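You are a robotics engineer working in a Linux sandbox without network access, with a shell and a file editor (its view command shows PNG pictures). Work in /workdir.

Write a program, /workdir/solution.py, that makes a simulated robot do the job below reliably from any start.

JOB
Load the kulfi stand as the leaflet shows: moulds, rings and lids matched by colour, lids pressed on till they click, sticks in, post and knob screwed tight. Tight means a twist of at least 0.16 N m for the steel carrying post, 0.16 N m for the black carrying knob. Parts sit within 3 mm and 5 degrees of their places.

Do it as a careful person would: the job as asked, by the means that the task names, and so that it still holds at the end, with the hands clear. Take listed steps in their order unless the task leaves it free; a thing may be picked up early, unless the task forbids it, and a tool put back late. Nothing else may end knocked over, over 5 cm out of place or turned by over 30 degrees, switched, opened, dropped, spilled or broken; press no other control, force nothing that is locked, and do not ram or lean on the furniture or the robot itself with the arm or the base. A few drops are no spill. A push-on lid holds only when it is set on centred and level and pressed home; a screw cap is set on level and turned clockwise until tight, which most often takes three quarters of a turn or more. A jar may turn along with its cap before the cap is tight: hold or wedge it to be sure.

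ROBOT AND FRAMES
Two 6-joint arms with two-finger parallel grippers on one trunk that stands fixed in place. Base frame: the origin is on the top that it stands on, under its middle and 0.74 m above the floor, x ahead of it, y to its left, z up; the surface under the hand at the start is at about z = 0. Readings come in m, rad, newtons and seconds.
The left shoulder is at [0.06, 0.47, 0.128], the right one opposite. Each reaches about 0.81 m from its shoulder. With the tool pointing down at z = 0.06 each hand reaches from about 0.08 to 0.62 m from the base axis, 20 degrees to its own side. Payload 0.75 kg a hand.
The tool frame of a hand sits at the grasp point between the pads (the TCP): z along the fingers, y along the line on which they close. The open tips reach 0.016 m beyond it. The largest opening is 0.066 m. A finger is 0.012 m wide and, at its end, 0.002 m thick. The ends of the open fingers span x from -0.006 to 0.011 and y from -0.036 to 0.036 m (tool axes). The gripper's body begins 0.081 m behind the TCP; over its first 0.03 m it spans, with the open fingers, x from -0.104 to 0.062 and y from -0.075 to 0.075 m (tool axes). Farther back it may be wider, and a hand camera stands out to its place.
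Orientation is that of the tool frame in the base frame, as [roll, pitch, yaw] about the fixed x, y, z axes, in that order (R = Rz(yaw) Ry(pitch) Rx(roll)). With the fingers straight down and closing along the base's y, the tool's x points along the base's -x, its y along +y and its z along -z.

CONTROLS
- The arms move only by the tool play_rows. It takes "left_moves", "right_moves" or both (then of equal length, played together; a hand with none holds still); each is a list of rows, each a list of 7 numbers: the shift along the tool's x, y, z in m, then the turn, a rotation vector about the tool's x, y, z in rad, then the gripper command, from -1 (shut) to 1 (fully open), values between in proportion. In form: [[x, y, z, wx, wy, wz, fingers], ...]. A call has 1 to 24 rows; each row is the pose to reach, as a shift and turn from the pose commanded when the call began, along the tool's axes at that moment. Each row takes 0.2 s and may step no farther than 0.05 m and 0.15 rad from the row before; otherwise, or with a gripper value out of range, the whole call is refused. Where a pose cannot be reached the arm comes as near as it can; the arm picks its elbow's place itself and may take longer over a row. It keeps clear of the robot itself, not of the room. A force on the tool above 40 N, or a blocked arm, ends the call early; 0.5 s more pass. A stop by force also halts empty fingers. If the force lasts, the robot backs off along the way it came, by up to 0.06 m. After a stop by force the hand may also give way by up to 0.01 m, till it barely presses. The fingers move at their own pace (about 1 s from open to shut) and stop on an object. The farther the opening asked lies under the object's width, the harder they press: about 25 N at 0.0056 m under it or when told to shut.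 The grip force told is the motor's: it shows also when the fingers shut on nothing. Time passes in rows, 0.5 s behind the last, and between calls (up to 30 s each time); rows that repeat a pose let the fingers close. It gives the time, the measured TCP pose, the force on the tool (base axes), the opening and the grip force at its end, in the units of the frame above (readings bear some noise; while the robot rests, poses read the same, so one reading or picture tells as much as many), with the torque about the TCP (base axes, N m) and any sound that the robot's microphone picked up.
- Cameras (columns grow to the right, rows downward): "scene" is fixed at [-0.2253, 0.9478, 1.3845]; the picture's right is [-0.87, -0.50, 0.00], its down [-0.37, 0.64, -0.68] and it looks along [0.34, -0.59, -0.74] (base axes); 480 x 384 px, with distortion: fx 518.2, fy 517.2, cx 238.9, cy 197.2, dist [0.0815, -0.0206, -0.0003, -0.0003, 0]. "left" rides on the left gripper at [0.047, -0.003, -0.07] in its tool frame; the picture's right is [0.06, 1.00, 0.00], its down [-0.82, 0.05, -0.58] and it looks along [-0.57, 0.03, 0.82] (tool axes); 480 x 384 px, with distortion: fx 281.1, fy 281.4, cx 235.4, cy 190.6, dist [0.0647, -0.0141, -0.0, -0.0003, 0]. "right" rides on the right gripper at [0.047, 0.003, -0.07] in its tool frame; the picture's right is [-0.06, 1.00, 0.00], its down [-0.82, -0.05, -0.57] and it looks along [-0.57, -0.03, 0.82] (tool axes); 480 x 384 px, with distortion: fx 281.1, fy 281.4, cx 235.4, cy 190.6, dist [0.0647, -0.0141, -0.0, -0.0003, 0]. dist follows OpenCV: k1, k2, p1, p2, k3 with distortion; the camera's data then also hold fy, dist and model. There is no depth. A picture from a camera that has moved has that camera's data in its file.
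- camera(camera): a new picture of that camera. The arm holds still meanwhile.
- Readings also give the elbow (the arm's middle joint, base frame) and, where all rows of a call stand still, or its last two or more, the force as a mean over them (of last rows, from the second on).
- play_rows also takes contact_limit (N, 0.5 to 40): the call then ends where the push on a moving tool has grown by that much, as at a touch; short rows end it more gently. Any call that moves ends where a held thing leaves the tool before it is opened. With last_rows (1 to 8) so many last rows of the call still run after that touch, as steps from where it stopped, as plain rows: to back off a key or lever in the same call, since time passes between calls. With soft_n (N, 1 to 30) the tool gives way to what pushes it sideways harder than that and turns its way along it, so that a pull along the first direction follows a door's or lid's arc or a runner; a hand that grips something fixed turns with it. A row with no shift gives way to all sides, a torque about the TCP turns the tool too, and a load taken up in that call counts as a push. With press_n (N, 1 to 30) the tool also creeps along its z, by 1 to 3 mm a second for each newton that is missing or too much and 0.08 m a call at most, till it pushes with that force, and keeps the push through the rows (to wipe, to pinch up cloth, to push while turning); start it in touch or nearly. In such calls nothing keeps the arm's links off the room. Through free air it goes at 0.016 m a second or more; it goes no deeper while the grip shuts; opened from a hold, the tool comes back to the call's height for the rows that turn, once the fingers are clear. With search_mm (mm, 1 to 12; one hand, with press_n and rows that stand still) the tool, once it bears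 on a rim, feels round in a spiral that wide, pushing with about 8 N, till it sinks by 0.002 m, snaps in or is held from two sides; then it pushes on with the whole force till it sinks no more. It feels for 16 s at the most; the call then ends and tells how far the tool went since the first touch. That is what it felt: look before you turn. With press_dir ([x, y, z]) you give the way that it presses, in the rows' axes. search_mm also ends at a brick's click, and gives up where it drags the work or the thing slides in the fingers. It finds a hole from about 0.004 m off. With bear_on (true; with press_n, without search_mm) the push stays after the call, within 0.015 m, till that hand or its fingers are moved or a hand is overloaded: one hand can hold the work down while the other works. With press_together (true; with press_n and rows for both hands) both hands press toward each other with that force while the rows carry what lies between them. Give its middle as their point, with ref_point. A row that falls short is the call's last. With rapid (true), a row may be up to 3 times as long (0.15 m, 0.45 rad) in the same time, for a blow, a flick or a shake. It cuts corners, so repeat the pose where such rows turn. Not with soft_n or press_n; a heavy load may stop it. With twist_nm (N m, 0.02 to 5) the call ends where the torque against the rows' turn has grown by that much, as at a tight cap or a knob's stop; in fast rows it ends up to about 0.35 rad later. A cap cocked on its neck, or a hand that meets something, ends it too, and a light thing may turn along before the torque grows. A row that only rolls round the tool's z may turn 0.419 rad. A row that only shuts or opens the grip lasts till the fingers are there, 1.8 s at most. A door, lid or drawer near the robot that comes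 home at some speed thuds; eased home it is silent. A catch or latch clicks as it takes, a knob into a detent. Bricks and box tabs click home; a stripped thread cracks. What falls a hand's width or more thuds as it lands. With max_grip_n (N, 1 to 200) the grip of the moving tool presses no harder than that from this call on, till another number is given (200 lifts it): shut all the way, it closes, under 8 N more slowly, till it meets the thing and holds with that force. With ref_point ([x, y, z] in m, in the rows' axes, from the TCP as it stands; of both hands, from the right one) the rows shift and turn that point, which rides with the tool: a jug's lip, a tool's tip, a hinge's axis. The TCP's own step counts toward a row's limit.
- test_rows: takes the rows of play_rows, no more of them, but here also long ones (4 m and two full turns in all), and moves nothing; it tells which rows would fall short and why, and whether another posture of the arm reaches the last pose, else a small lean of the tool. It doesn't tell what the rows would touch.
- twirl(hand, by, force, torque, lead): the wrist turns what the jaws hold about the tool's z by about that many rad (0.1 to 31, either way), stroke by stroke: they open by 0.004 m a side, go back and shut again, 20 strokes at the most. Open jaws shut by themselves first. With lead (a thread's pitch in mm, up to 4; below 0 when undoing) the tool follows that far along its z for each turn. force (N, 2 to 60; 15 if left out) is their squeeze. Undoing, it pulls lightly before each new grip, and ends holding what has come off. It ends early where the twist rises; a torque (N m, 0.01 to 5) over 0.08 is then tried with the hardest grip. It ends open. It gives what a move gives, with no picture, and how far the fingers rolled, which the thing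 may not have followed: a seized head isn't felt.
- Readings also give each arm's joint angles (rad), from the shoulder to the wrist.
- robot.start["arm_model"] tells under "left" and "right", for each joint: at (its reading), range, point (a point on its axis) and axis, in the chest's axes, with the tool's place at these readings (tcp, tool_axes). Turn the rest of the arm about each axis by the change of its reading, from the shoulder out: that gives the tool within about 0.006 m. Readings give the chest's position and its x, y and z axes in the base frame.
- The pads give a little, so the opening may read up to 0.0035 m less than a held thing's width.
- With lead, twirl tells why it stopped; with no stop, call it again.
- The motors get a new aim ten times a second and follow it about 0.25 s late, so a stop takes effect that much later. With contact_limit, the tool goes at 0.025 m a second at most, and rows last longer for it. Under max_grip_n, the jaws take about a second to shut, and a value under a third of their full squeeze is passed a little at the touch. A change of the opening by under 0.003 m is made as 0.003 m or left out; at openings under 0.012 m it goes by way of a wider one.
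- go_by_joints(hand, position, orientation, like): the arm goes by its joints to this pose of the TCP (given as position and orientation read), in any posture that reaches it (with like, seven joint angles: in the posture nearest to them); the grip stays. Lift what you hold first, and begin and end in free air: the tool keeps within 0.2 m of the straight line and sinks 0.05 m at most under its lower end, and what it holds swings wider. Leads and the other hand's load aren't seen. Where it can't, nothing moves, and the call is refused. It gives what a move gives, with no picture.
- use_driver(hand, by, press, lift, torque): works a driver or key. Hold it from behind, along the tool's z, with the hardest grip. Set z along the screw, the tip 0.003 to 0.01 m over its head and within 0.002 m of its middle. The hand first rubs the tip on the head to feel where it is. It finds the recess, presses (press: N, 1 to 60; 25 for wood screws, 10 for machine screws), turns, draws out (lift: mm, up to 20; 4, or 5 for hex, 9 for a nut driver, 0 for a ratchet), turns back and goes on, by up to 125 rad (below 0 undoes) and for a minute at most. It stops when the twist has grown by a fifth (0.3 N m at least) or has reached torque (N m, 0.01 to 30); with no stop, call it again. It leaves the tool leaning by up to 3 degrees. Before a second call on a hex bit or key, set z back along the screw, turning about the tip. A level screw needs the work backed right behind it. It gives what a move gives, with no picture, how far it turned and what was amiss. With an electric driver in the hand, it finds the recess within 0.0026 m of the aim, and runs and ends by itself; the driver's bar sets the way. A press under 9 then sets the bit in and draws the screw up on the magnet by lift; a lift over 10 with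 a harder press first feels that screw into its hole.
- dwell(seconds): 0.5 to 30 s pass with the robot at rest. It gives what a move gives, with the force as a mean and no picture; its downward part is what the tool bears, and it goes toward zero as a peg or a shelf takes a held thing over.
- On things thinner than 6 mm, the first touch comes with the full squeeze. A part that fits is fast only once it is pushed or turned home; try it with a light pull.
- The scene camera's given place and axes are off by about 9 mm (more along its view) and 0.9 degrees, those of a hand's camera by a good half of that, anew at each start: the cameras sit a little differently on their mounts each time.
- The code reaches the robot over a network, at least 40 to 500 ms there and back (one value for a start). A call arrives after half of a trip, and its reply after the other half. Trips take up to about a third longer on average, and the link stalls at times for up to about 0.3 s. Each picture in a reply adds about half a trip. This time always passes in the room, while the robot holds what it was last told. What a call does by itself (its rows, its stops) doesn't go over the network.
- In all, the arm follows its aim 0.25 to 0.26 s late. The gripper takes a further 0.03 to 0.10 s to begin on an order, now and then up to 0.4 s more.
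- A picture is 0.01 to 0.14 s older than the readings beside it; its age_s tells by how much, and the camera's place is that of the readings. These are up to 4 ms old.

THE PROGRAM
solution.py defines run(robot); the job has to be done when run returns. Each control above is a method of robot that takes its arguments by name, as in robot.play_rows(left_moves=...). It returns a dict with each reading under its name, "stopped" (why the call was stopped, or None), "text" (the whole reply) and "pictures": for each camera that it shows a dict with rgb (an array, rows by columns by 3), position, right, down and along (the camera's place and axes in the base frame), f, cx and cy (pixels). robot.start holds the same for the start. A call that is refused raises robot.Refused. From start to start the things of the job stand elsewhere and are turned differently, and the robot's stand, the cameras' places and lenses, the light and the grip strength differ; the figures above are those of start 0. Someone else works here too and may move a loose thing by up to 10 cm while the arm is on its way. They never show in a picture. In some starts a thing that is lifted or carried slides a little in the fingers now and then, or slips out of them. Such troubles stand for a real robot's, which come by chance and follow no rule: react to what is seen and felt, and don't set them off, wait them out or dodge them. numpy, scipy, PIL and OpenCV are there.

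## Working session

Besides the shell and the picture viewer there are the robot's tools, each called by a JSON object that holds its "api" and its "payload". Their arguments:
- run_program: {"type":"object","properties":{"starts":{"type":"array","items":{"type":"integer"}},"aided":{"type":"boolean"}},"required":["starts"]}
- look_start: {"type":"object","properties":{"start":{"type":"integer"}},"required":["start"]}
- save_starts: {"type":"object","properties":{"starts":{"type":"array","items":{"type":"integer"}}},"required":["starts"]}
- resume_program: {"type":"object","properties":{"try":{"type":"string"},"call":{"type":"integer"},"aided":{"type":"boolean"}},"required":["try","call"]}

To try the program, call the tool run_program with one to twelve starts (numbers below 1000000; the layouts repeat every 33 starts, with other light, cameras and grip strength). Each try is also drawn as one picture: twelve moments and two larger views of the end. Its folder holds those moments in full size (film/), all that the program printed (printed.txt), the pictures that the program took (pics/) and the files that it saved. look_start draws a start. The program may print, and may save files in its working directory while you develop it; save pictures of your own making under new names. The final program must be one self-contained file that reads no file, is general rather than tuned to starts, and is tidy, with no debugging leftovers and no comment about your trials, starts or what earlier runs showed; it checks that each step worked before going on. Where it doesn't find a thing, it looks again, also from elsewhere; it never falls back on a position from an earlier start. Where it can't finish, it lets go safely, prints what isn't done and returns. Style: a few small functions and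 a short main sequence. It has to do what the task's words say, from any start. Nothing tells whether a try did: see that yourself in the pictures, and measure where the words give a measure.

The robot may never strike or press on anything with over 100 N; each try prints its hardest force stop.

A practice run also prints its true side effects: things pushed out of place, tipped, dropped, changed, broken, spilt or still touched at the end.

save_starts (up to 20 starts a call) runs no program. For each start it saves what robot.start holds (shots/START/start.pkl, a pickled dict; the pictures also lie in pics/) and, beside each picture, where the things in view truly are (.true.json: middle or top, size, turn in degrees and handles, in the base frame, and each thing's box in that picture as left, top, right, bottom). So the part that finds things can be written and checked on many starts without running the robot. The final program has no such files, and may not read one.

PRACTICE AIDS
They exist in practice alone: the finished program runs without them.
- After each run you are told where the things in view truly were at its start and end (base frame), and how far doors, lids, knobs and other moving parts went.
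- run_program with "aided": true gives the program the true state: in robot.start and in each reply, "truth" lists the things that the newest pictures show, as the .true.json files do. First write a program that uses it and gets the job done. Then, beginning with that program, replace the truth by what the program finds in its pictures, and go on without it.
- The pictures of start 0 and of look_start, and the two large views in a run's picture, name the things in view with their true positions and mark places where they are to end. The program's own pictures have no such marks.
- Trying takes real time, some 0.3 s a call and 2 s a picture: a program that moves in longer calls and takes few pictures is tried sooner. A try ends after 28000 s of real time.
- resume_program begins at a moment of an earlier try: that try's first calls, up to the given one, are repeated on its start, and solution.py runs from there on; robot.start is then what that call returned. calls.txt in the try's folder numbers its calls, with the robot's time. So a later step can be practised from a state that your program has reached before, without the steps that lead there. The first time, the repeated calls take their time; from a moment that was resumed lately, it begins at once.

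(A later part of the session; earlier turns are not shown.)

```bash
cd /workdir && cat src/e_parts.py src/f_plan.py src/g_work.py
```

```text
# ---------------------------------------------------------------- the parts and how to find them

PITCH = 0.00125 / (2 * np.pi)  # m per rad
WORK_AREA = (0.25, 0), (0.39, 0.63)  # middle and half sizes


def lathed(paints, *profile):
    """The cones of a round thing, from its heights and radii in mm."""
    profile = np.array(profile) * 1e-3
    return [Cone(paints, *a, *b) for a, b in zip(profile, profile[1:])]


class Part:
    """A round part; its frame is at the middle of its foot.

    grip: the height at which it is held. depth: how far it is lifted to come free. entry: how high above its place
    it meets what it goes onto. probes: each a height, two radii, paints, and whether they show there.
    """

    usual_lean, easy_lean = 0.2, 0.4  # rad that the fingers like to lean as they hold it, and up to which the camera sees well
    wobble, sway = 0.0, 0.06  # rad that it may tilt where it stands, and in the fingers
    stands, rest = True, 0.0  # whether it can stand on the bare table, and how high its foot lies at the start
    leeway = 0.0018  # about how far it may be off and still go in
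    held_shape = mounted_shape = None

    def __init__(self, name, host=None, seat=(0, 0, 0)):
        self.name, self.host, self.seat = name, host, pose(seat)
        self.found, self.stop, self.done, self.misses = None, None, False, 0  # stop: a spot to set it down on first

    @property
    def pose(self):
        return self.host.pose @ self.seat if self.done else self.found

    @property
    def place(self):
        return self.host.pose @ self.seat

    @property
    def body(self):
        return self.held_shape or self.shape

    def awkwardness(self, lean):
        return 1.5 * abs(lean - self.usual_lean) + 8 * max(0, lean - self.easy_lean)

    def point(self, height):
        return apply(self.pose, height * UP)


class Stand(Part):
    height, radius, shape = 0.05, 0.098, RINGS[::2]

    def __init__(self, found):
        super().__init__("stand")
        self.found = found


class Mould(Part):
    height, radius, grip, width, depth, entry = 0.095, 0.0215, 0.077, 0.0415, 0.05, 0.039
    rest = 0.003

    def __init__(self, colour, stand):
        super().__init__(colour + " mould", stand, RING_PLACES[colour] + 0.0085 * UP)
        self.colour, paints = colour, (colour,)
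        self.shape = lathed(paints, (0, 13), (72, 21.15), (95, 21.05))
        self.shape.append(Cone(paints, 0.0867, 0.0197, 0.095, 0.0195, hole=True))
        self.probes = [(0.091, 0.006, 0.013, ("kulfi",), True), (0.098, 0.018, 0.0225, paints, True),
                       (0.055, 0, 0.013, (colour, "kulfi"), True)]


class Lid(Part):
    height, radius, grip, width, depth, entry = 0.014, 0.0245, 0.011, 0.049, 0.02, 0.008
    sway = 0.015

    def __init__(self, mould):
        super().__init__(mould.colour + " lid", mould, 0.0867 * UP)
        self.colour, paints = mould.colour, (mould.colour,)
        self.shape = lathed(paints, (0, 24.2), (14, 24.5))
        self.probes = [(0.01, 0.014, 0.022, paints, True), (0.012, 0.007, 0.014, paints, True),
                       (0.01, 0.03, 0.036, paints, False)]


class Stick(Part):
    height, radius, grip, width, depth, entry = 0.089, 0.0075, 0.071, 0.0128, 0.035, 0.052
    wobble, sway, stands, rest = 0.03, 0.02, False, 0.0065

    def __init__(self, lid):
        super().__init__(lid.colour + " mould's stick", lid, -0.038 * UP)
        shaft, handle = [(0, 0.4), (3.3, 2.7), (51.6, 2.7)], [(51.7, 7.6), (54, 7.6), (54.1, 6.6), (85.1, 6.6), (89, 4.5)]
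        self.shape = lathed(("dull",), *shaft, *handle) + lathed(None, (-1, 12), (28, 12))
        self.held_shape = lathed(ANY, *shaft, *handle)
        self.probes = [(0.091, 0, 0.004, ("white",), True), (0.065, 0, 0.004, ("white",), True),
                       (0.078, 0.018, 0.024, ("white",), False), (0.026, 0.012, 0.024, ("wood",), True)]


class Screwed(Part):
    """A part that goes down a thread of that length."""

    usual_lean, leeway, thread, turned, stalls, tight = 0.0, 0.001, 0.0, 0.0, 0, False

    @property
    def on_thread(self):
        return shifted(self.place, max(0.0, self.thread - self.turned * PITCH) * UP)


class Post(Screwed):
    height, radius, grip, width, depth, entry = 0.119, 0.0135, 0.094, 0.026, 0.025, 0.0156
    easy_lean, rest, thread = 0.27, 0.0045, 0.005

    def __init__(self, stand):
        super().__init__("post", stand, 0.055 * UP)
        self.shape = lathed(("steel",), (104.5, 13.2), (105, 13.2))
        self.mounted_shape = lathed((), (104.5, 13.2), (105, 13.2)) + lathed(None, (106, 4), (119, 4))
        self.held_shape = (lathed(("dull",), (104.5, 13.2), (105, 13.2)) + lathed((), (18.7, 12), (18.9, 12))
                           + lathed((), (24.2, 6.8), (24.4, 6.8)) + lathed(None, (106, 4), (119, 4))
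                           + lathed(None, (25.5, 6.6), (50, 6.6), (86, 6.6), (86.1, 13.2), (103, 13.2)))

    @property
    def probes(self):
        return [(0.111, 0, 0.011, ("steel",), True), (0.111, 0.019, 0.025, ("steel",), False),
                (0.026, 0.015, 0.03, ("wood" if self.rest else "table",), True), (0.026, 0.056, 0.065, ("wood",), False)]


class Knob(Screwed):
    height, radius, grip, width, depth, entry = 0.024, 0.017, 0.011, 0.0335, 0.02, 0.014
    sway, thread = 0.01, 0.0077

    def __init__(self, post):
        super().__init__("knob", post, 0.1054 * UP)
        self.shape = lathed(ANY, (0, 16.9), (21.6, 16.9), (23.6, 15))
        self.probes = [(0.018, 0, 0.015, ("black", "grey"), True), (0.015, 0.026, 0.033, ("table", "wood"), True),
                       (0.015, 0.024, 0.03, ("black", "grey"), False)]


def likely_places(part, views):
    """The places where the views best match the part's probes, with their scores, best first."""
    floor, total, seen = floor_grid(*WORK_AREA, 0), 0, 0
    for view in views:
        match, shown = 1, 1
        for height, inner, outer, paints, wanted in part.probes:
            pixels = view.project(floor + height * UP)
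            share = cv2.filter2D(sample(view.mask(*paints), pixels), -1, band(inner, outer))
            match, shown = match * (share if wanted else 1 - share), shown * sample(view.clear, pixels)
        weight = cv2.erode(shown, np.ones((9, 9))) * norm(floor - view.camera[:3, 3]) ** -4
        total, seen = total + weight * match, seen + weight
    score = (total / (seen + 8)).astype(np.float32)
    peaks = (score == cv2.dilate(score, np.ones((15, 15)))) & (score > 0.05)
    order = np.argsort(-score[peaks])
    return list(zip(floor[peaks][order], score[peaks][order]))


# ---------------------------------------------------------------- room for the hand

PAD = np.array([0.003, 0.0, 0.008])  # the point between the pads that is set on a part's axis
BACK = pose((0, 0, -0.06))  # from a grasp to the look before it


def hand_points(opening):
    """Points on the fingers and on the gripper's body, in the tool frame."""
    share = np.linspace(0, 1, 12)[:, None, None]
    tip = np.array([(x, y, 0.016) for x in (-0.004, 0.009) for y in (0, 0.003)])
    root = np.array([(x, y, -0.081) for x in (-0.03, 0.035) for y in (0.004, 0.042)])
    finger = (tip + share * (root - tip)).reshape(-1, 3) + [0, opening / 2, 0]
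    across = np.linspace(-0.075, 0.075, 13)
    body = [(x, y, -0.081) for x in np.linspace(-0.104, 0.062, 14) for y in across]
    flank = [(0.062, y, z) for z in (-0.096, -0.111) for y in across]
    camera = [(x, y, -0.066) for x in (0.04, 0.056) for y in (-0.012, 0, 0.012)]
    return np.vstack([finger, finger * [1, -1, 1], body, flank, camera])


def bulk(arm):
    """Points on the hand and on its load, in the tool frame."""
    if arm.load is None:
        return hand_points(arm.opening)
    rim = arm.load.radius * heading(np.arange(8) * np.pi / 4)
    return np.vstack([hand_points(arm.load.width), apply(arm.held, np.vstack([rim, rim + arm.load.height * UP]))])


def clearance(points, obstacles):
    """The least distance from points to upright cylinders."""
    gap = cdist(points[:, :2], obstacles[:, :2]) - obstacles[:, 2]
    return float(np.maximum(gap, points[:, None, 2] - obstacles[:, 3]).min())


def hold(part, lean, across=PAD[0]):
    """The part's pose in the tool frame when it is gripped with that lean."""
    return inv(tool_pose(part.grip * UP, 0, lean) @ pose((-across, 0, -PAD[2])))


def facing(place, yaw):
    return place @ pose(turn=(0, 0, yaw - np.arctan2(place[1, 0], place[0, 0])))


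def holding(place, yaw, held):
    """The tool pose that has the held part at that place."""
    return facing(place, yaw) @ inv(held)


def stance(arm, place, held, obstacles, opening, rise, spare=0.01):
    """The best way to turn the hand for a part at that place and up to rise above it: its cost and yaw."""
    best, points = (np.inf, None), hand_points(opening)
    for turn in sorted(np.arange(-2.4, 2.5, 0.3), key=abs):
        if 0.3 * abs(turn) > best[0]:
            break
        yaw = arm.bearing(place[:3, 3]) + turn
        T = holding(place, yaw, held)
        poses = [T, shifted(T, rise * UP), T @ BACK]
        if max(arm.stretch(S) for S in poses) > REACH - spare or not all(map(arm.roomy, poses)):
            continue
        q = arm.solve(T)
        if q is None or any(arm.solve(S, q) is None for S in poses[1:]):
            continue
        swept = np.vstack([apply(T @ pose((0, 0, -back)), points) for back in (0, 0.02, 0.04, 0.06)])
        room = min(clearance(swept, obstacles), apply(T, points[96:])[:, 2].min() - 0.004)
        cost = 0.3 * abs(turn) + 2 * max(0, 0.3 - abs(q[4])) + 60 * max(0, 0.012 - room) + 600 * max(0, 0.003 - room)
        cost += 100 * max(0, max(map(arm.stretch, poses)) - REACH + 0.01)
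        if cost < best[0] and room > -0.004:
            best = cost, yaw
    return best


def hover(arm, T, points, height):
    """T raised till the points are that high, and tilted if the arm cannot reach it otherwise."""
    foot, axis = apply(T, points[apply(T, points)[:, 2].argmin()]), heading(arm.bearing(T[:3, 3]) - np.pi / 2)
    for cramped, tilt in itertools.product((False, True), sorted(np.arange(-0.8, 1.0, 0.06), key=abs)):
        S = pose(foot, tilt * axis) @ pose(-foot) @ T
        S = shifted(S, max(0.0, height - apply(S, points)[:, 2].min()) * UP)
        if arm.stretch(S) < REACH and (cramped or arm.roomy(S)) and arm.solve(S) is not None:
            return S
    raise OutOfReach(f"the {arm.name} arm cannot reach over there")


def crossing(arm, start, goal, points, height, splits=2):
    """A swing from joints to joints, bent upward where it would dip, and away from the mast."""
    path = arm.swing(goal, start)
    poses = [arm.forward(q + arm.errors[:6])[0] for q in path]
    close = min(clearance(apply(T, HAND_CORNERS), MAST[None]) for T in poses) < 0.015
    if splits and (close or min(apply(T, points)[:, 2].min() for T in poses) < height - 0.01):
        T = poses[len(poses) // 2]
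        middle = arm.solve(hover(arm, shifted(T, close * 0.06 * unit(T[:3, 3] * [1, 1, 0])), points, height + 0.005))
        return crossing(arm, start, middle, points, height, splits - 1) + crossing(arm, middle, goal, points, height, splits - 1)
    return path


def travel(arm, T, height):
    """Goes to T by way of a height that clears everything."""
    points, path = bulk(arm), [arm.joints()]
    if apply(arm.tool(), points)[:, 2].min() < height - 0.01:
        path += arm.line(hover(arm, arm.tool(), points, height), 0.03) or []
    above = hover(arm, T, points, height)
    path += crossing(arm, path[-1], arm.solve(above), points, height)
    down = [] if np.allclose(above, T) else arm.line(T, 0.025, path[-1])
    arm.expect_free(arm.follow(None if down is None else path[1:] + down))


def overview(arm, point, height, ray=(-0.24, 0, 0.97), lean=0.0, turn=0.0, distance=0.16):
    """A pose from which the point shows along that ray, with the hand and its load above that height."""
    for change, share in itertools.product(sorted(np.arange(-0.7, 1.1, 0.07), key=abs), (1, 0.5, 0)):
        T = eye_on(arm, point, distance, turn * share, lean + change, ray=ray)
        back = -T[:3, :3] @ ray
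        T = shifted(T, back * max(0.0, height - apply(T, bulk(arm))[:, 2].min()) / max(back[2], 0.1))
        if arm.stretch(T) < REACH - 0.005 and arm.roomy(T) and arm.solve(T) is not None:
            return T
    raise OutOfReach(f"the {arm.name} arm cannot look there")


# ---------------------------------------------------------------- the table and what stands on it

SWEEPS = ((0.17, (1.8, 1.1, 0.4)), (0.36, (0.1, 0.65, 1.2, 1.7)), (0.54, (1.35, 0.85, 0.35)))  # from a shoulder: radius, bearings


class Table:
    """The stand, the parts, and where they were last seen."""

    def __init__(self, arms):
        self.left, self.right = self.arms = arms
        self.stand = Stand(None)
        self.moulds = [Mould(colour, self.stand) for colour in COLOURS]
        self.lids = [Lid(mould) for mould in self.moulds]
        self.sticks = [Stick(lid) for lid in self.lids]
        self.post = Post(self.stand)
        self.knob = Knob(self.post)
        self.parts = [*self.moulds, *self.lids, *self.sticks, self.post, self.knob]
        self.blocks, self.bare, self.busy = np.zeros((0, 4)), None, self.left

    def obstacles(self, *but):
        things = [thing for thing in (self.stand, *self.parts) if thing.pose is not None and thing not in but]
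        feet = [(*arm.shoulder[:2], radius, top) for arm in self.arms for radius, top in ((0.1, 0.025), (0.065, 0.16))]
        return np.vstack([MAST, (0, 0, 0.055, 0.06), feet, self.blocks,
                          [(*thing.point(thing.height)[:2], thing.radius, thing.point(thing.height)[2]) for thing in things]])

    def safe_height(self):
        return max([0.125] + [part.point(part.height)[2] for part in self.parts if part.pose is not None]) + 0.025

    def go(self, arm, T):
        """Takes that hand to T, once the other is out of the way."""
        if self.busy is not arm:
            travel(self.busy, parked(self.busy), self.safe_height())
        self.busy = arm
        travel(arm, T, self.safe_height())

    def look(self, arm):
        return self.place_things(arm.look())

    def place_things(self, view):
        arm = view.arm
        things = [(thing, view.tool @ arm.held if thing is arm.load else thing.pose) for thing in (self.stand, *self.parts)]
        view.things = [(thing, T) for thing, T in things if T is not None]
        return view

    def survey(self, shift=0.0):
        """Looks over the whole table and notes where the loose parts, the wooden blocks and free room are."""
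        views = []
        for arm, (radius, bearings) in itertools.product(self.arms[::-1], SWEEPS):
            for bearing in bearings:
                spot = arm.shoulder * [1, 1, 0] + radius * heading(-arm.side * (bearing + shift))
                with contextlib.suppress(OutOfReach):
                    self.go(arm, overview(arm, spot, self.safe_height(), lean=(radius - 0.45) * 0.9, distance=0.38))
                    views.append(arm.look())
        self.take_stock(views)

    def take_stock(self, views):
        loose = [part for part in self.parts if not part.done]
        sticks = [part for part in loose if isinstance(part, Stick)]
        for group in [[part] for part in loose if part not in sticks] + [sticks] * bool(sticks):
            places = [place for place, _ in likely_places(group[0], views) if norm(place - self.stand.point(0)) > self.stand.radius]
            for part, place in itertools.zip_longest(group, places[:len(group)]):
                part.found = None if place is None else pose(place + part.rest * UP)
        self.blocks = np.array([(x, y, 0.01, 0.032) for x, y, _ in painted(views, "wood", 0.028, 0)]).reshape(-1, 4)
        self.bare = np.vstack([painted(views, "table", 0, 0.04), *(part.point(0) * [1, 1, 0] for part in loose if part.found is not None)])

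    def free_spots(self, part):
        """Some places, well apart, where the part can stand; first those that both arms reach with ease."""
        spots, obstacles, chosen = self.bare[self.bare[:, 0] > 0.1], self.obstacles(part), []
        room = np.array([clearance(spot[None], obstacles) for spot in spots])
        far = sum(np.maximum(norm(spots[:, :2] - arm.shoulder[:2]) - 0.5, 0) for arm in self.arms)
        for index in np.argsort(far - 0.5 * np.minimum(room, 0.09)):
            if len(chosen) < 8 and room[index] > part.radius + 0.03 and all(norm(spots[index] - spot) > 0.06 for spot in chosen):
                chosen.append(spots[index])
        return [pose(spot) for spot in chosen]

    def see_stand(self, views):
        """Brings the stand's pose up to date; tells whether it shows about where it was."""
        stand, loaded = self.stand, [part for part in self.moulds + self.lids if part.done]
        shape = stand.shape + [Cone(cone.paints, cone.z0, cone.r0, cone.z1, cone.r1, at=apply(inv(stand.pose), part.point(0)))
                               for part in loaded for cone in part.shape if not cone.hole]
        level = facing(pose(stand.point(0) * [1, 1, 0]), np.arctan2(stand.pose[1, 0], stand.pose[0, 0]))
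        play, fits = np.array([0.004, 0.004, 0.0003, 0.001, 0.001, 0.03]), []
        for shift in (np.zeros(3), *0.007 * heading(np.arange(6) * np.pi / 3)):
            fits.append(Fit(views, shape, shifted(level, shift), play, (10, 6, 4), own=[stand, *loaded]))
            if fits[0].share > 0.4 and norm(fits[0].change[:3]) < 0.0025:
                break
        fit = max(fits, key=lambda fit: fit.score)
        if fit.count > 14 and fit.share > 0.33:
            stand.found = fit.pose
        return stand.found is fit.pose

    def refind_stand(self, arm):
        """Looks for the stand from high above, by the topmost thing of each colour."""
        heights = [max([RING_TOP] + [part.point(part.height)[2] for part in pair if part.done]) - 0.004
                   for pair in zip(self.moulds, self.lids)]
        before = self.stand.found
        for ray in ((-0.24, 0, 0.97), (-0.26, 0.45, 0.86), (-0.26, -0.45, 0.86)):
            self.go(arm, overview(arm, apply(before, 0.08 * UP), self.safe_height(), ray, distance=0.34))
            view = self.look(arm)
            rough = spot_stand(view, before[:2, 3], 0.14, heights, np.array([0.015, 0.015, 1e-5, 1e-5, 1e-5, 0.1]))
            self.stand.found = before if rough is None else rough
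            self.place_things(view)
            if self.see_stand([view]):
                return
        self.stand.found = before
        raise Trouble("the stand is nowhere to be seen")

    def check_stand(self, views):
        if not self.see_stand(views):
            self.refind_stand(views[0].arm)
            raise Trouble("the stand has been moved")


def painted(views, paint, height, margin):
    """Points of the table over which, at that height and for a margin around, the paint shows."""
    grid = floor_grid(*WORK_AREA, height)[::4, ::4]
    hits, shown = (sum(sample(image(view), view.project(grid)) for view in views)
                   for image in (lambda view: view.mask(paint), lambda view: view.clear))
    size = 2 * int(margin / (4 * CELL)) + 1
    return grid[cv2.erode((hits > 0.5 * shown + 0.2).astype(np.uint8), np.ones((size, size))) > 0]
```

```bash
cd /workdir && cat src/h_carry.py src/i_put.py src/m_main.py
```

```text
# ---------------------------------------------------------------- taking and carrying

PAST_LOAD = (-0.13, 0, 0.99)  # the line of sight that passes a held part (tool axes)
NUDGES = [(0, 0)] * 2 + [(size, sixths * np.pi / 3) for size in (1, 1.8) for sixths in (0, 3, 1, 4, 2, 5)]  # after each miss
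SLIDES = np.array([(-3, 0, 0), (3, 0, 0), (0, 0, 5), (0, 0, -6), (0, 0, -12), (-3, 0, 4), (3, 0, -8)]) * 1e-3  # in the fingers
DETOUR = 1.0  # what setting a part down on its way costs, beside the awkwardness of the holds
Move = collections.namedtuple("Move", "cost arm held yaw spot")


def measure(part, views, start, shift=0.004, tilt=0.0):
    """The part's pose near start, or None if it does not show there."""
    shape = part.done and part.mounted_shape or part.shape
    fit = Fit(views, shape, start, np.array([shift, shift, 0.003, tilt, tilt, 0]), (12, 8, 5, 3, 2), part.grip, [part])
    return fit.pose if fit.share > 0.35 and fit.count > 12 else None


def gripping(arm, part):
    return -0.006 < arm.value("width") - part.width < 0.003


def check_grip(arm, view):
    """Measures how the load sits in the fingers now; gives how far its foot has shifted."""
    part, before, fit = arm.load, arm.held, None
    if not gripping(arm, part):
        raise Trouble("it has left the fingers")
    play = np.array([0.004, 0.002, 0.004, 0.015, part.sway, 0])
    for start in [before, arm.taken] + [before @ pose(slide) for slide in SLIDES]:
        trial = Fit([view], part.body, view.tool @ start, play, (9, 6, 4, 3, 2), part.grip, [part])
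        if fit is None or trial.score > fit.score + 4:
            fit = trial
        if fit.share > 0.85:
            break
    if fit.share > 0.35:
        arm.held = inv(view.tool) @ fit.pose
        view.things = [(thing, fit.pose if thing is part else T) for thing, T in view.things]
    return norm(arm.held[:3, 3] - before[:3, 3])


def leaving(table, arm, part, held, spot, spare=0.01):
    """Cost and yaw for leaving the part at a spot or, with none, at its place."""
    if spot is None:
        return stance(arm, part.place, held, table.obstacles(part, part.host), part.width + 0.01, part.entry + 0.025, spare)
    return stance(arm, spot, held, table.obstacles(part), part.width + 0.01, 0.045, spare)


def plan(table, part, start, spot=None):
    """The arm and the hold that best suit taking the part at start and leaving it at a spot or its place."""
    best = Move(np.inf, None, None, None, None)
    for lean, arm in itertools.product(sorted(np.arange(0, 1.05, 0.05), key=part.awkwardness), table.arms):
        held, cost = hold(part, lean), part.awkwardness(lean)
        if cost < best.cost and norm(start[:3, 3] - arm.shoulder) < REACH + arm.hand_length:
            cost += leaving(table, arm, part, held, spot)[0]
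            if cost < best.cost:
                more, yaw = stance(arm, start, held, table.obstacles(part), min(WIDEST, part.width + 0.02), part.depth)
                best = min(best, Move(cost + more, arm, held, yaw, spot), key=lambda move: move.cost)
    return best


def route(table, part):
    """The part's best next move: to its place, or to a free spot from which either hand takes it anew."""
    best = plan(table, part, part.pose)
    for spot in table.free_spots(part) if part.stands and best.cost > DETOUR else ():
        cost = DETOUR + plan(table, part, spot).cost
        if cost < best.cost:
            move = plan(table, part, part.pose, spot)
            best = min(best, move._replace(cost=move.cost + cost), key=lambda move: move.cost)
    return best


def take(table, arm, part, held, yaw, views):
    """Looks at the part once more from close by, grips it and lifts it."""
    table.go(arm, holding(part.pose, yaw, held) @ BACK)
    seen = measure(part, views + [table.look(arm)], part.pose, 0.004, part.wobble)
    if seen is None:
        raise Trouble("it has been moved")
    part.found, T = seen, holding(seen, yaw, held)
    arm.move(T @ pose((0, 0, -0.025)))
    arm.settle(T @ pose((0, 0, -0.025)), PAD, 0.002)
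    arm.move(T, 0.007)
    arm.settle(T, PAD, 0.0014)
    arm.set_fingers(0)
    held = inv(arm.tool()) @ facing(seen, yaw)
    if not gripping(arm, part):
        let_go(arm, part)
        raise Trouble("the fingers missed it")
    arm.load = part
    arm.held = arm.taken = shifted(held, -apply(held, part.grip * UP) * [0, 1, 0])
    arm.move(shifted(arm.tool(), part.depth * UP), 0.012)


def draw_back(arm):
    arm.move(hover(arm, arm.tool() @ BACK, bulk(arm), 0), 0.015)


def let_go(arm, part):
    """Opens the fingers and draws them back."""
    arm.ease()
    arm.set_fingers(max(part.width + 0.01, arm.value("width") + 0.008))
    arm.load = None
    draw_back(arm)


def leaving_yaw(table, arm, spot=None):
    _, yaw = leaving(table, arm, arm.load, arm.held, spot, -0.003)
    if yaw is None:
        raise OutOfReach("its place is out of reach")
    return yaw


def set_down(table, arm, spot):
    """Stands the load on that spot."""
    part, yaw = arm.load, leaving_yaw(table, arm, spot)
    table.go(arm, shifted(holding(spot, yaw, arm.held), 0.045 * UP))
    check_grip(arm, table.look(arm))
    T = holding(spot, yaw, arm.held)
    arm.settle(shifted(T, 0.045 * UP), arm.held[:3, 3], 0.001)
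    arm.move(shifted(T, 0.008 * UP), 0.008, touching=True)
    arm.sink(shifted(T, -0.002 * UP), arm.held[:3, 3])
    part.found, part.rest = shifted(spot, above(arm, T) * [1, 1, 0]), spot[2, 3]
    let_go(arm, part)


def choose_stick(table, stick):
    """Sticks are all alike: takes the one that is handiest for this lid."""
    def cost(other):
        stick.found, other.found = other.found, stick.found
        value = plan(table, stick, stick.found).cost
        stick.found, other.found = other.found, stick.found
        return value

    best = min((other for other in table.sticks if other.found is not None and not other.done), key=cost, default=stick)
    stick.found, best.found = best.found, stick.found


def fetch(table, part):
    """Looks at the part where it was last seen and picks it up; if it is not there, looks for it."""
    for turn, shift in ((0, None), (0, 0.0), (0.9, None), (0, 0.25), (-0.9, -0.2)):
        if shift is not None:
            table.survey(shift)
        if isinstance(part, Stick):
            choose_stick(table, part)
        if part.pose is None:
            continue
        cost, arm, held, yaw, part.stop = route(table, part)
        if arm is None:
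            continue
        arm.opening = min(WIDEST, part.width + 0.02)
        table.go(arm, overview(arm, part.point(part.grip), table.safe_height(), turn=turn))
        view = table.look(arm)
        seen = measure(part, [view], part.pose, 0.01, part.wobble)
        if seen is not None:
            part.found = seen
            return take(table, arm, part, held, yaw, [view] * bool(part.wobble))
    raise Trouble("it is nowhere to be seen within reach")


def find_place(table, part, views):
    """The part's place, measured on what it goes onto."""
    host = None if part.host is table.stand else measure(part.host, views, part.host.pose)
    if host is None:
        table.check_stand(views)
        return part.place
    return shifted(part.place, (host[:3, 3] - part.host.point(0)) * [1, 1, 0])


def bring(table, arm):
    """Carries the load to just above its place, measuring both; gives the tool pose that has it in place."""
    part = arm.load
    yaw = leaving_yaw(table, arm)
    lean = lean_of(holding(part.place, yaw, arm.held) @ np.diag([-1, 1, -1, 1]))
    mouth = apply(part.place, part.entry * UP)
    table.go(arm, overview(arm, mouth, table.safe_height(), PAST_LOAD, lean, yaw - arm.bearing(mouth)))
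    first = table.look(arm)
    check_grip(arm, first)
    if isinstance(part, Knob):
        table.check_stand([first])
    place = find_place(table, part, [first])
    for _ in range(3):
        T = shifted(holding(place, yaw, arm.held), part.entry * UP)
        arm.move(arm.over(T, 0.025))
        arm.move(arm.over(T, 0.011), 0.006)
        view = table.look(arm)
        if check_grip(arm, view) < 0.003:
            break
    size, turn = NUDGES[part.misses % len(NUDGES)]
    T = holding(shifted(find_place(table, part, [first, view]), size * part.leeway * heading(yaw + turn)), yaw, arm.held)
    arm.settle(shifted(T, part.entry * UP), arm.held[:3, 3], 0.0006, ahead=True)
    return T


def above(arm, T):
    """How far the load's foot is from where T has it."""
    return apply(arm.tool(), arm.held[:3, 3]) - apply(T, arm.held[:3, 3])


# ---------------------------------------------------------------- putting the parts in place

def back_off(arm):
    arm.load.misses += 1
    arm.ease()
    arm.move(shifted(arm.tool(), 0.02 * UP), 0.008)
    raise Missed("it did not go in")


def enter(arm, T, below):
    """Lowers the load till its foot is less than that far above its place; lifts it again if it lands on a rim."""
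    for extra in (0.003, 0.0045):
        arm.sink(shifted(T, (below - extra) * UP), arm.held[:3, 3])
        if above(arm, T)[2] < below:
            return
    back_off(arm)


def release(arm, part, T):
    part.found = shifted(part.place, (apply(T, arm.held[:3, 3]) - part.place[:3, 3]) * [1, 1, 0])
    let_go(arm, part)


def confirm(table, arm, part):
    """Looks whether a part sits where it was let go, from other sides too if need be; then it is done."""
    place = part.found
    for turn in (None, 0, 0.9):
        if turn is not None:
            table.go(arm, overview(arm, part.point(part.grip), table.safe_height(), turn=turn))
        seen = measure(part, [table.look(arm)], place, 0.004, 0.01)
        if seen is not None:
            part.found, part.done = seen, norm((seen - place)[:3, 3] * [0.5, 0.5, 1]) < 0.003
        if part.done:
            return
    raise Trouble("it does not sit in its place")


def seat_mould(table, arm, mould, T):
    arm.move(shifted(T, 0.008 * UP), 0.008, touching=True)
    enter(arm, T, 0.004)
    table.check_stand([table.look(arm)])
    release(arm, mould, T)
    confirm(table, arm, mould)


def press_till_click(arm, force, floor):
    """Presses harder by up to that force, till a click is heard or the hand is down to floor."""
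    for _ in range(round(force / 2.5)):
        if "snap" in arm.sounds or arm.tool()[2, 3] < floor or arm.press(2.5):
            break
    return "snap" in arm.sounds


def press_from_above(table, arm, lid, T):
    """Presses a lid that lies loose on its mould home with the fingertips."""
    seen = measure(lid, [table.look(arm)], lid.found, 0.004, 0.05)
    if seen is None or norm((seen - lid.found)[:3, 3]) > 0.005:
        raise Trouble("it lies askew")
    tip = np.array([0.003 + 0.005 * np.clip(T[2, 0] / -0.1, -1, 1), 0, 0.016])
    T = shifted(T, apply(seen, lid.height * UP) - apply(T, tip))
    arm.opening = 0.026
    arm.move(arm.over(T, 0.015), 0.01)
    arm.settle(T, tip, 0.001, ahead=True)
    arm.sink(T, tip)
    lid.done = press_till_click(arm, 25, T[2, 3] - 0.012)
    arm.ease()
    draw_back(arm)
    if not lid.done:
        raise Trouble("it did not click")


def press_lid(table, arm, lid, T):
    arm.sounds = ""
    enter(arm, T, 0.0052)
    lid.done = press_till_click(arm, 20, T[2, 3] - 0.003)
    release(arm, lid, T)
    if not lid.done:
        press_from_above(table, arm, lid, T)


def insert_stick(table, arm, stick, T):
    enter(arm, T, stick.entry - 0.008)
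    T = shifted(T, (stick.place[:3, 3] - apply(T, arm.held[:3, 3])) * [1, 1, 0])
    arm.move(shifted(T, 0.005 * UP), 0.006, touching=True)
    arm.settle(shifted(T, 0.004 * UP), apply(arm.held, 0.045 * UP), 0.0015)
    release(arm, stick, T)
    confirm(table, arm, stick)


def set_on_thread(table, arm, part, T):
    enter(arm, T, part.entry - 0.003)
    arm.sink(shifted(T, (part.thread - 0.0015) * UP), arm.held[:3, 3])
    part.done = True
    let_go(arm, part)


def load(table, part, put):
    """Brings one part to its place."""
    for _ in range(4):
        if part.done:
            return
        if table.busy.load is not part or not gripping(table.busy, part):
            table.busy.load = None
            fetch(table, part)
        if part.stop is None:
            put(table, table.busy, part, bring(table, table.busy))
        else:
            set_down(table, table.busy, part.stop)
    if not part.done:
        raise Trouble("no hold takes it to its place")


# ---------------------------------------------------------------- screwing

TIGHT = 0.16  # N m


def yaw_of(arm):
    across = arm.tool()[:3, 1]
    return np.arctan2(-across[0], across[1])


def arc(arm, part, held, yaw, drop=0.0):
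    """Joints that turn the hand about the part's axis to that yaw, sinking by drop."""
    middle = arm.bearing(part.place[:3, 3])
    start, path = middle + wrap(yaw_of(arm) - middle), [arm.joints()]
    if held[2, 2] < -0.9999:
        return [path[0] + share * (start - yaw) * arm.clockwise for share in paces(abs(yaw - start) / 0.13)]
    first = pose(apply(arm.tool(), held[:3, 3]))
    for share in paces(abs(yaw - start) / 0.09):
        path.append(arm.solve(holding(shifted(first, -share * drop * UP), start + share * (yaw - start), held), path[-1]))
        if path[-1] is None:
            return None
    return path[1:]


def turning_hold(part, lean):
    return hold(part, lean, PAD[0] if lean else 0.001)


def stroke_for(arm, part):
    """The least lean that lets the arm turn the part a good way: lean, and the yaws from start to end of a stroke."""
    for lean in np.arange(0, 0.9, 0.05):
        held, middle = turning_hold(part, lean), arm.bearing(part.place[:3, 3])
        for half in np.arange(2.7 if lean == 0 else 1.2, 0.75, -0.1):
            ends = [shifted(holding(part.on_thread, middle + turn, held), 0.001 * UP) for turn in (half, -half)]
            if all(arm.stretch(T) < REACH and arm.solve(T) is not None for T in ends):
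                return lean, np.array([middle + half, middle - half])
    return np.inf, None


def grip_in_place(table, arm, part, held, yaw):
    """Closes the fingers on a part that sits on its thread."""
    table.check_stand([table.look(arm)])
    T = holding(part.on_thread, yaw, held)
    arm.move(T, 0.007)
    arm.settle(T, PAD, 0.0008)
    arm.ease()
    arm.set_fingers(0)
    if not gripping(arm, part):
        raise Trouble("the fingers missed it")


def loosen_grip(arm, part):
    arm.ease()
    arm.set_fingers(part.width + 0.02)


def stroke(table, arm, part, held, yaws):
    """Grips the part and turns it from the first yaw to the last; tells whether it got stiff on the way."""
    arm.follow(arc(arm, part, held, yaws[0]))
    grip_in_place(table, arm, part, held, yaws[0])
    before = apply(arm.tool(), held[:3, 3])
    stiff = arm.follow(arc(arm, part, held, yaws[1], np.ptp(yaws) * PITCH), touching=True, twist_nm=0.12)
    part.turned += wrap(yaws.mean() - yaw_of(arm)) + np.ptp(yaws) / 2
    table.stand.found = shifted(table.stand.found, (apply(arm.tool(), held[:3, 3]) - before) * [0.7, 0.7, 0])
    loosen_grip(arm, part)
    return bool(stiff)


def tighten(table, arm, part, held, yaw):
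    """Takes a fresh grip and turns on in small steps; gives the greatest twist, less the joint's own friction."""
    arm.move(holding(part.on_thread, yaw, held), 0.01)
    arm.play([arm.aim + 0.04 * arm.clockwise])
    idle, best = arm.twist_felt(), 0.0
    grip_in_place(table, arm, part, held, yaw - 0.04)
    for _ in range(12):
        if best < 1.4 * TIGHT and gripping(arm, part):
            arm.play([arm.aim + 0.025 * arm.clockwise], touching=True)
            best = max(best, arm.twist_felt() - idle)
    loosen_grip(arm, part)
    return best


def screw_tight(table, part):
    """Turns the part down stroke by stroke, with the arm that has to lean less, till the twist is what is asked."""
    (lean, yaws), arm = min(((stroke_for(arm, part), arm) for arm in table.arms), key=lambda choice: choice[0][0])
    if yaws is None:
        raise Trouble("it is out of reach")
    held, arm.opening = turning_hold(part, lean), part.width + 0.02
    table.go(arm, hover(arm, holding(part.on_thread, yaws.mean(), held), bulk(arm), apply(part.on_thread, part.height * UP)[2] + 0.01))
    table.check_stand([table.look(arm)])
    arm.move(holding(part.on_thread, yaws.mean(), held), 0.01)
    try:
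        for _ in range(int((part.thread / PITCH + 12 - part.turned) / np.ptp(yaws)) + 5 - part.stalls):
            if stroke(table, arm, part, held, yaws):
                part.stalls += 1
                if part.turned > part.thread / PITCH - 4 or part.stalls > 2:
                    twist_nm = tighten(table, arm, part, hold(part, lean), yaws.mean())
                    part.tight = twist_nm > TIGHT * max(1.25 - 0.05 * part.stalls, 1.05)
                if part.tight or part.stalls > 6:
                    break
    finally:
        let_go(arm, part)
    if not part.tight:
        raise Trouble("it does not get tight")


# ---------------------------------------------------------------- the job

def insist(name, step, *arguments):
    """Does a step; starts it over from what then shows whenever it does not work, up to a limit."""
    patience = 6.0
    while True:
        try:
            return step(*arguments)
        except Trouble as trouble:
            patience -= 0.25 if isinstance(trouble, Missed) else 1
            if patience <= 0:
                raise Trouble(f"{name}: {trouble}") from trouble


def load_stand(table):
    insist("stand", calibrate, table)
    insist("table", table.survey)
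    for group, put, arm in ((table.moulds, seat_mould, table.left), (table.lids, press_lid, table.right),
                            (table.sticks, insert_stick, table.right)):
        for part in sorted(group, key=lambda part: -norm(part.place[:3, 3] - arm.shoulder)):
            insist(part.name, load, table, part, put)
    for part in (table.post, table.knob):
        insist(part.name, load, table, part, set_on_thread)
        insist(part.name, screw_tight, table, part)


def clear_hands(table):
    """Puts back whatever is still held and takes the hands away."""
    arm = table.busy
    with contextlib.suppress(Trouble):
        if arm.load is not None and gripping(arm, arm.load):
            set_down(table, arm, arm.load.found)
    with contextlib.suppress(Trouble):
        table.go(arm, parked(arm))


def run(robot):
    table = Table([Arm(robot, name) for name in ("left", "right")])
    try:
        load_stand(table)
    except Trouble as trouble:
        print(f"Giving up ({trouble}).")
        print("Not in place:", ", ".join(part.name for part in table.parts if not part.done) or "nothing")
        print("Not tight:", ", ".join(part.name for part in (table.post, table.knob) if not part.tight))
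    clear_hands(table)
```

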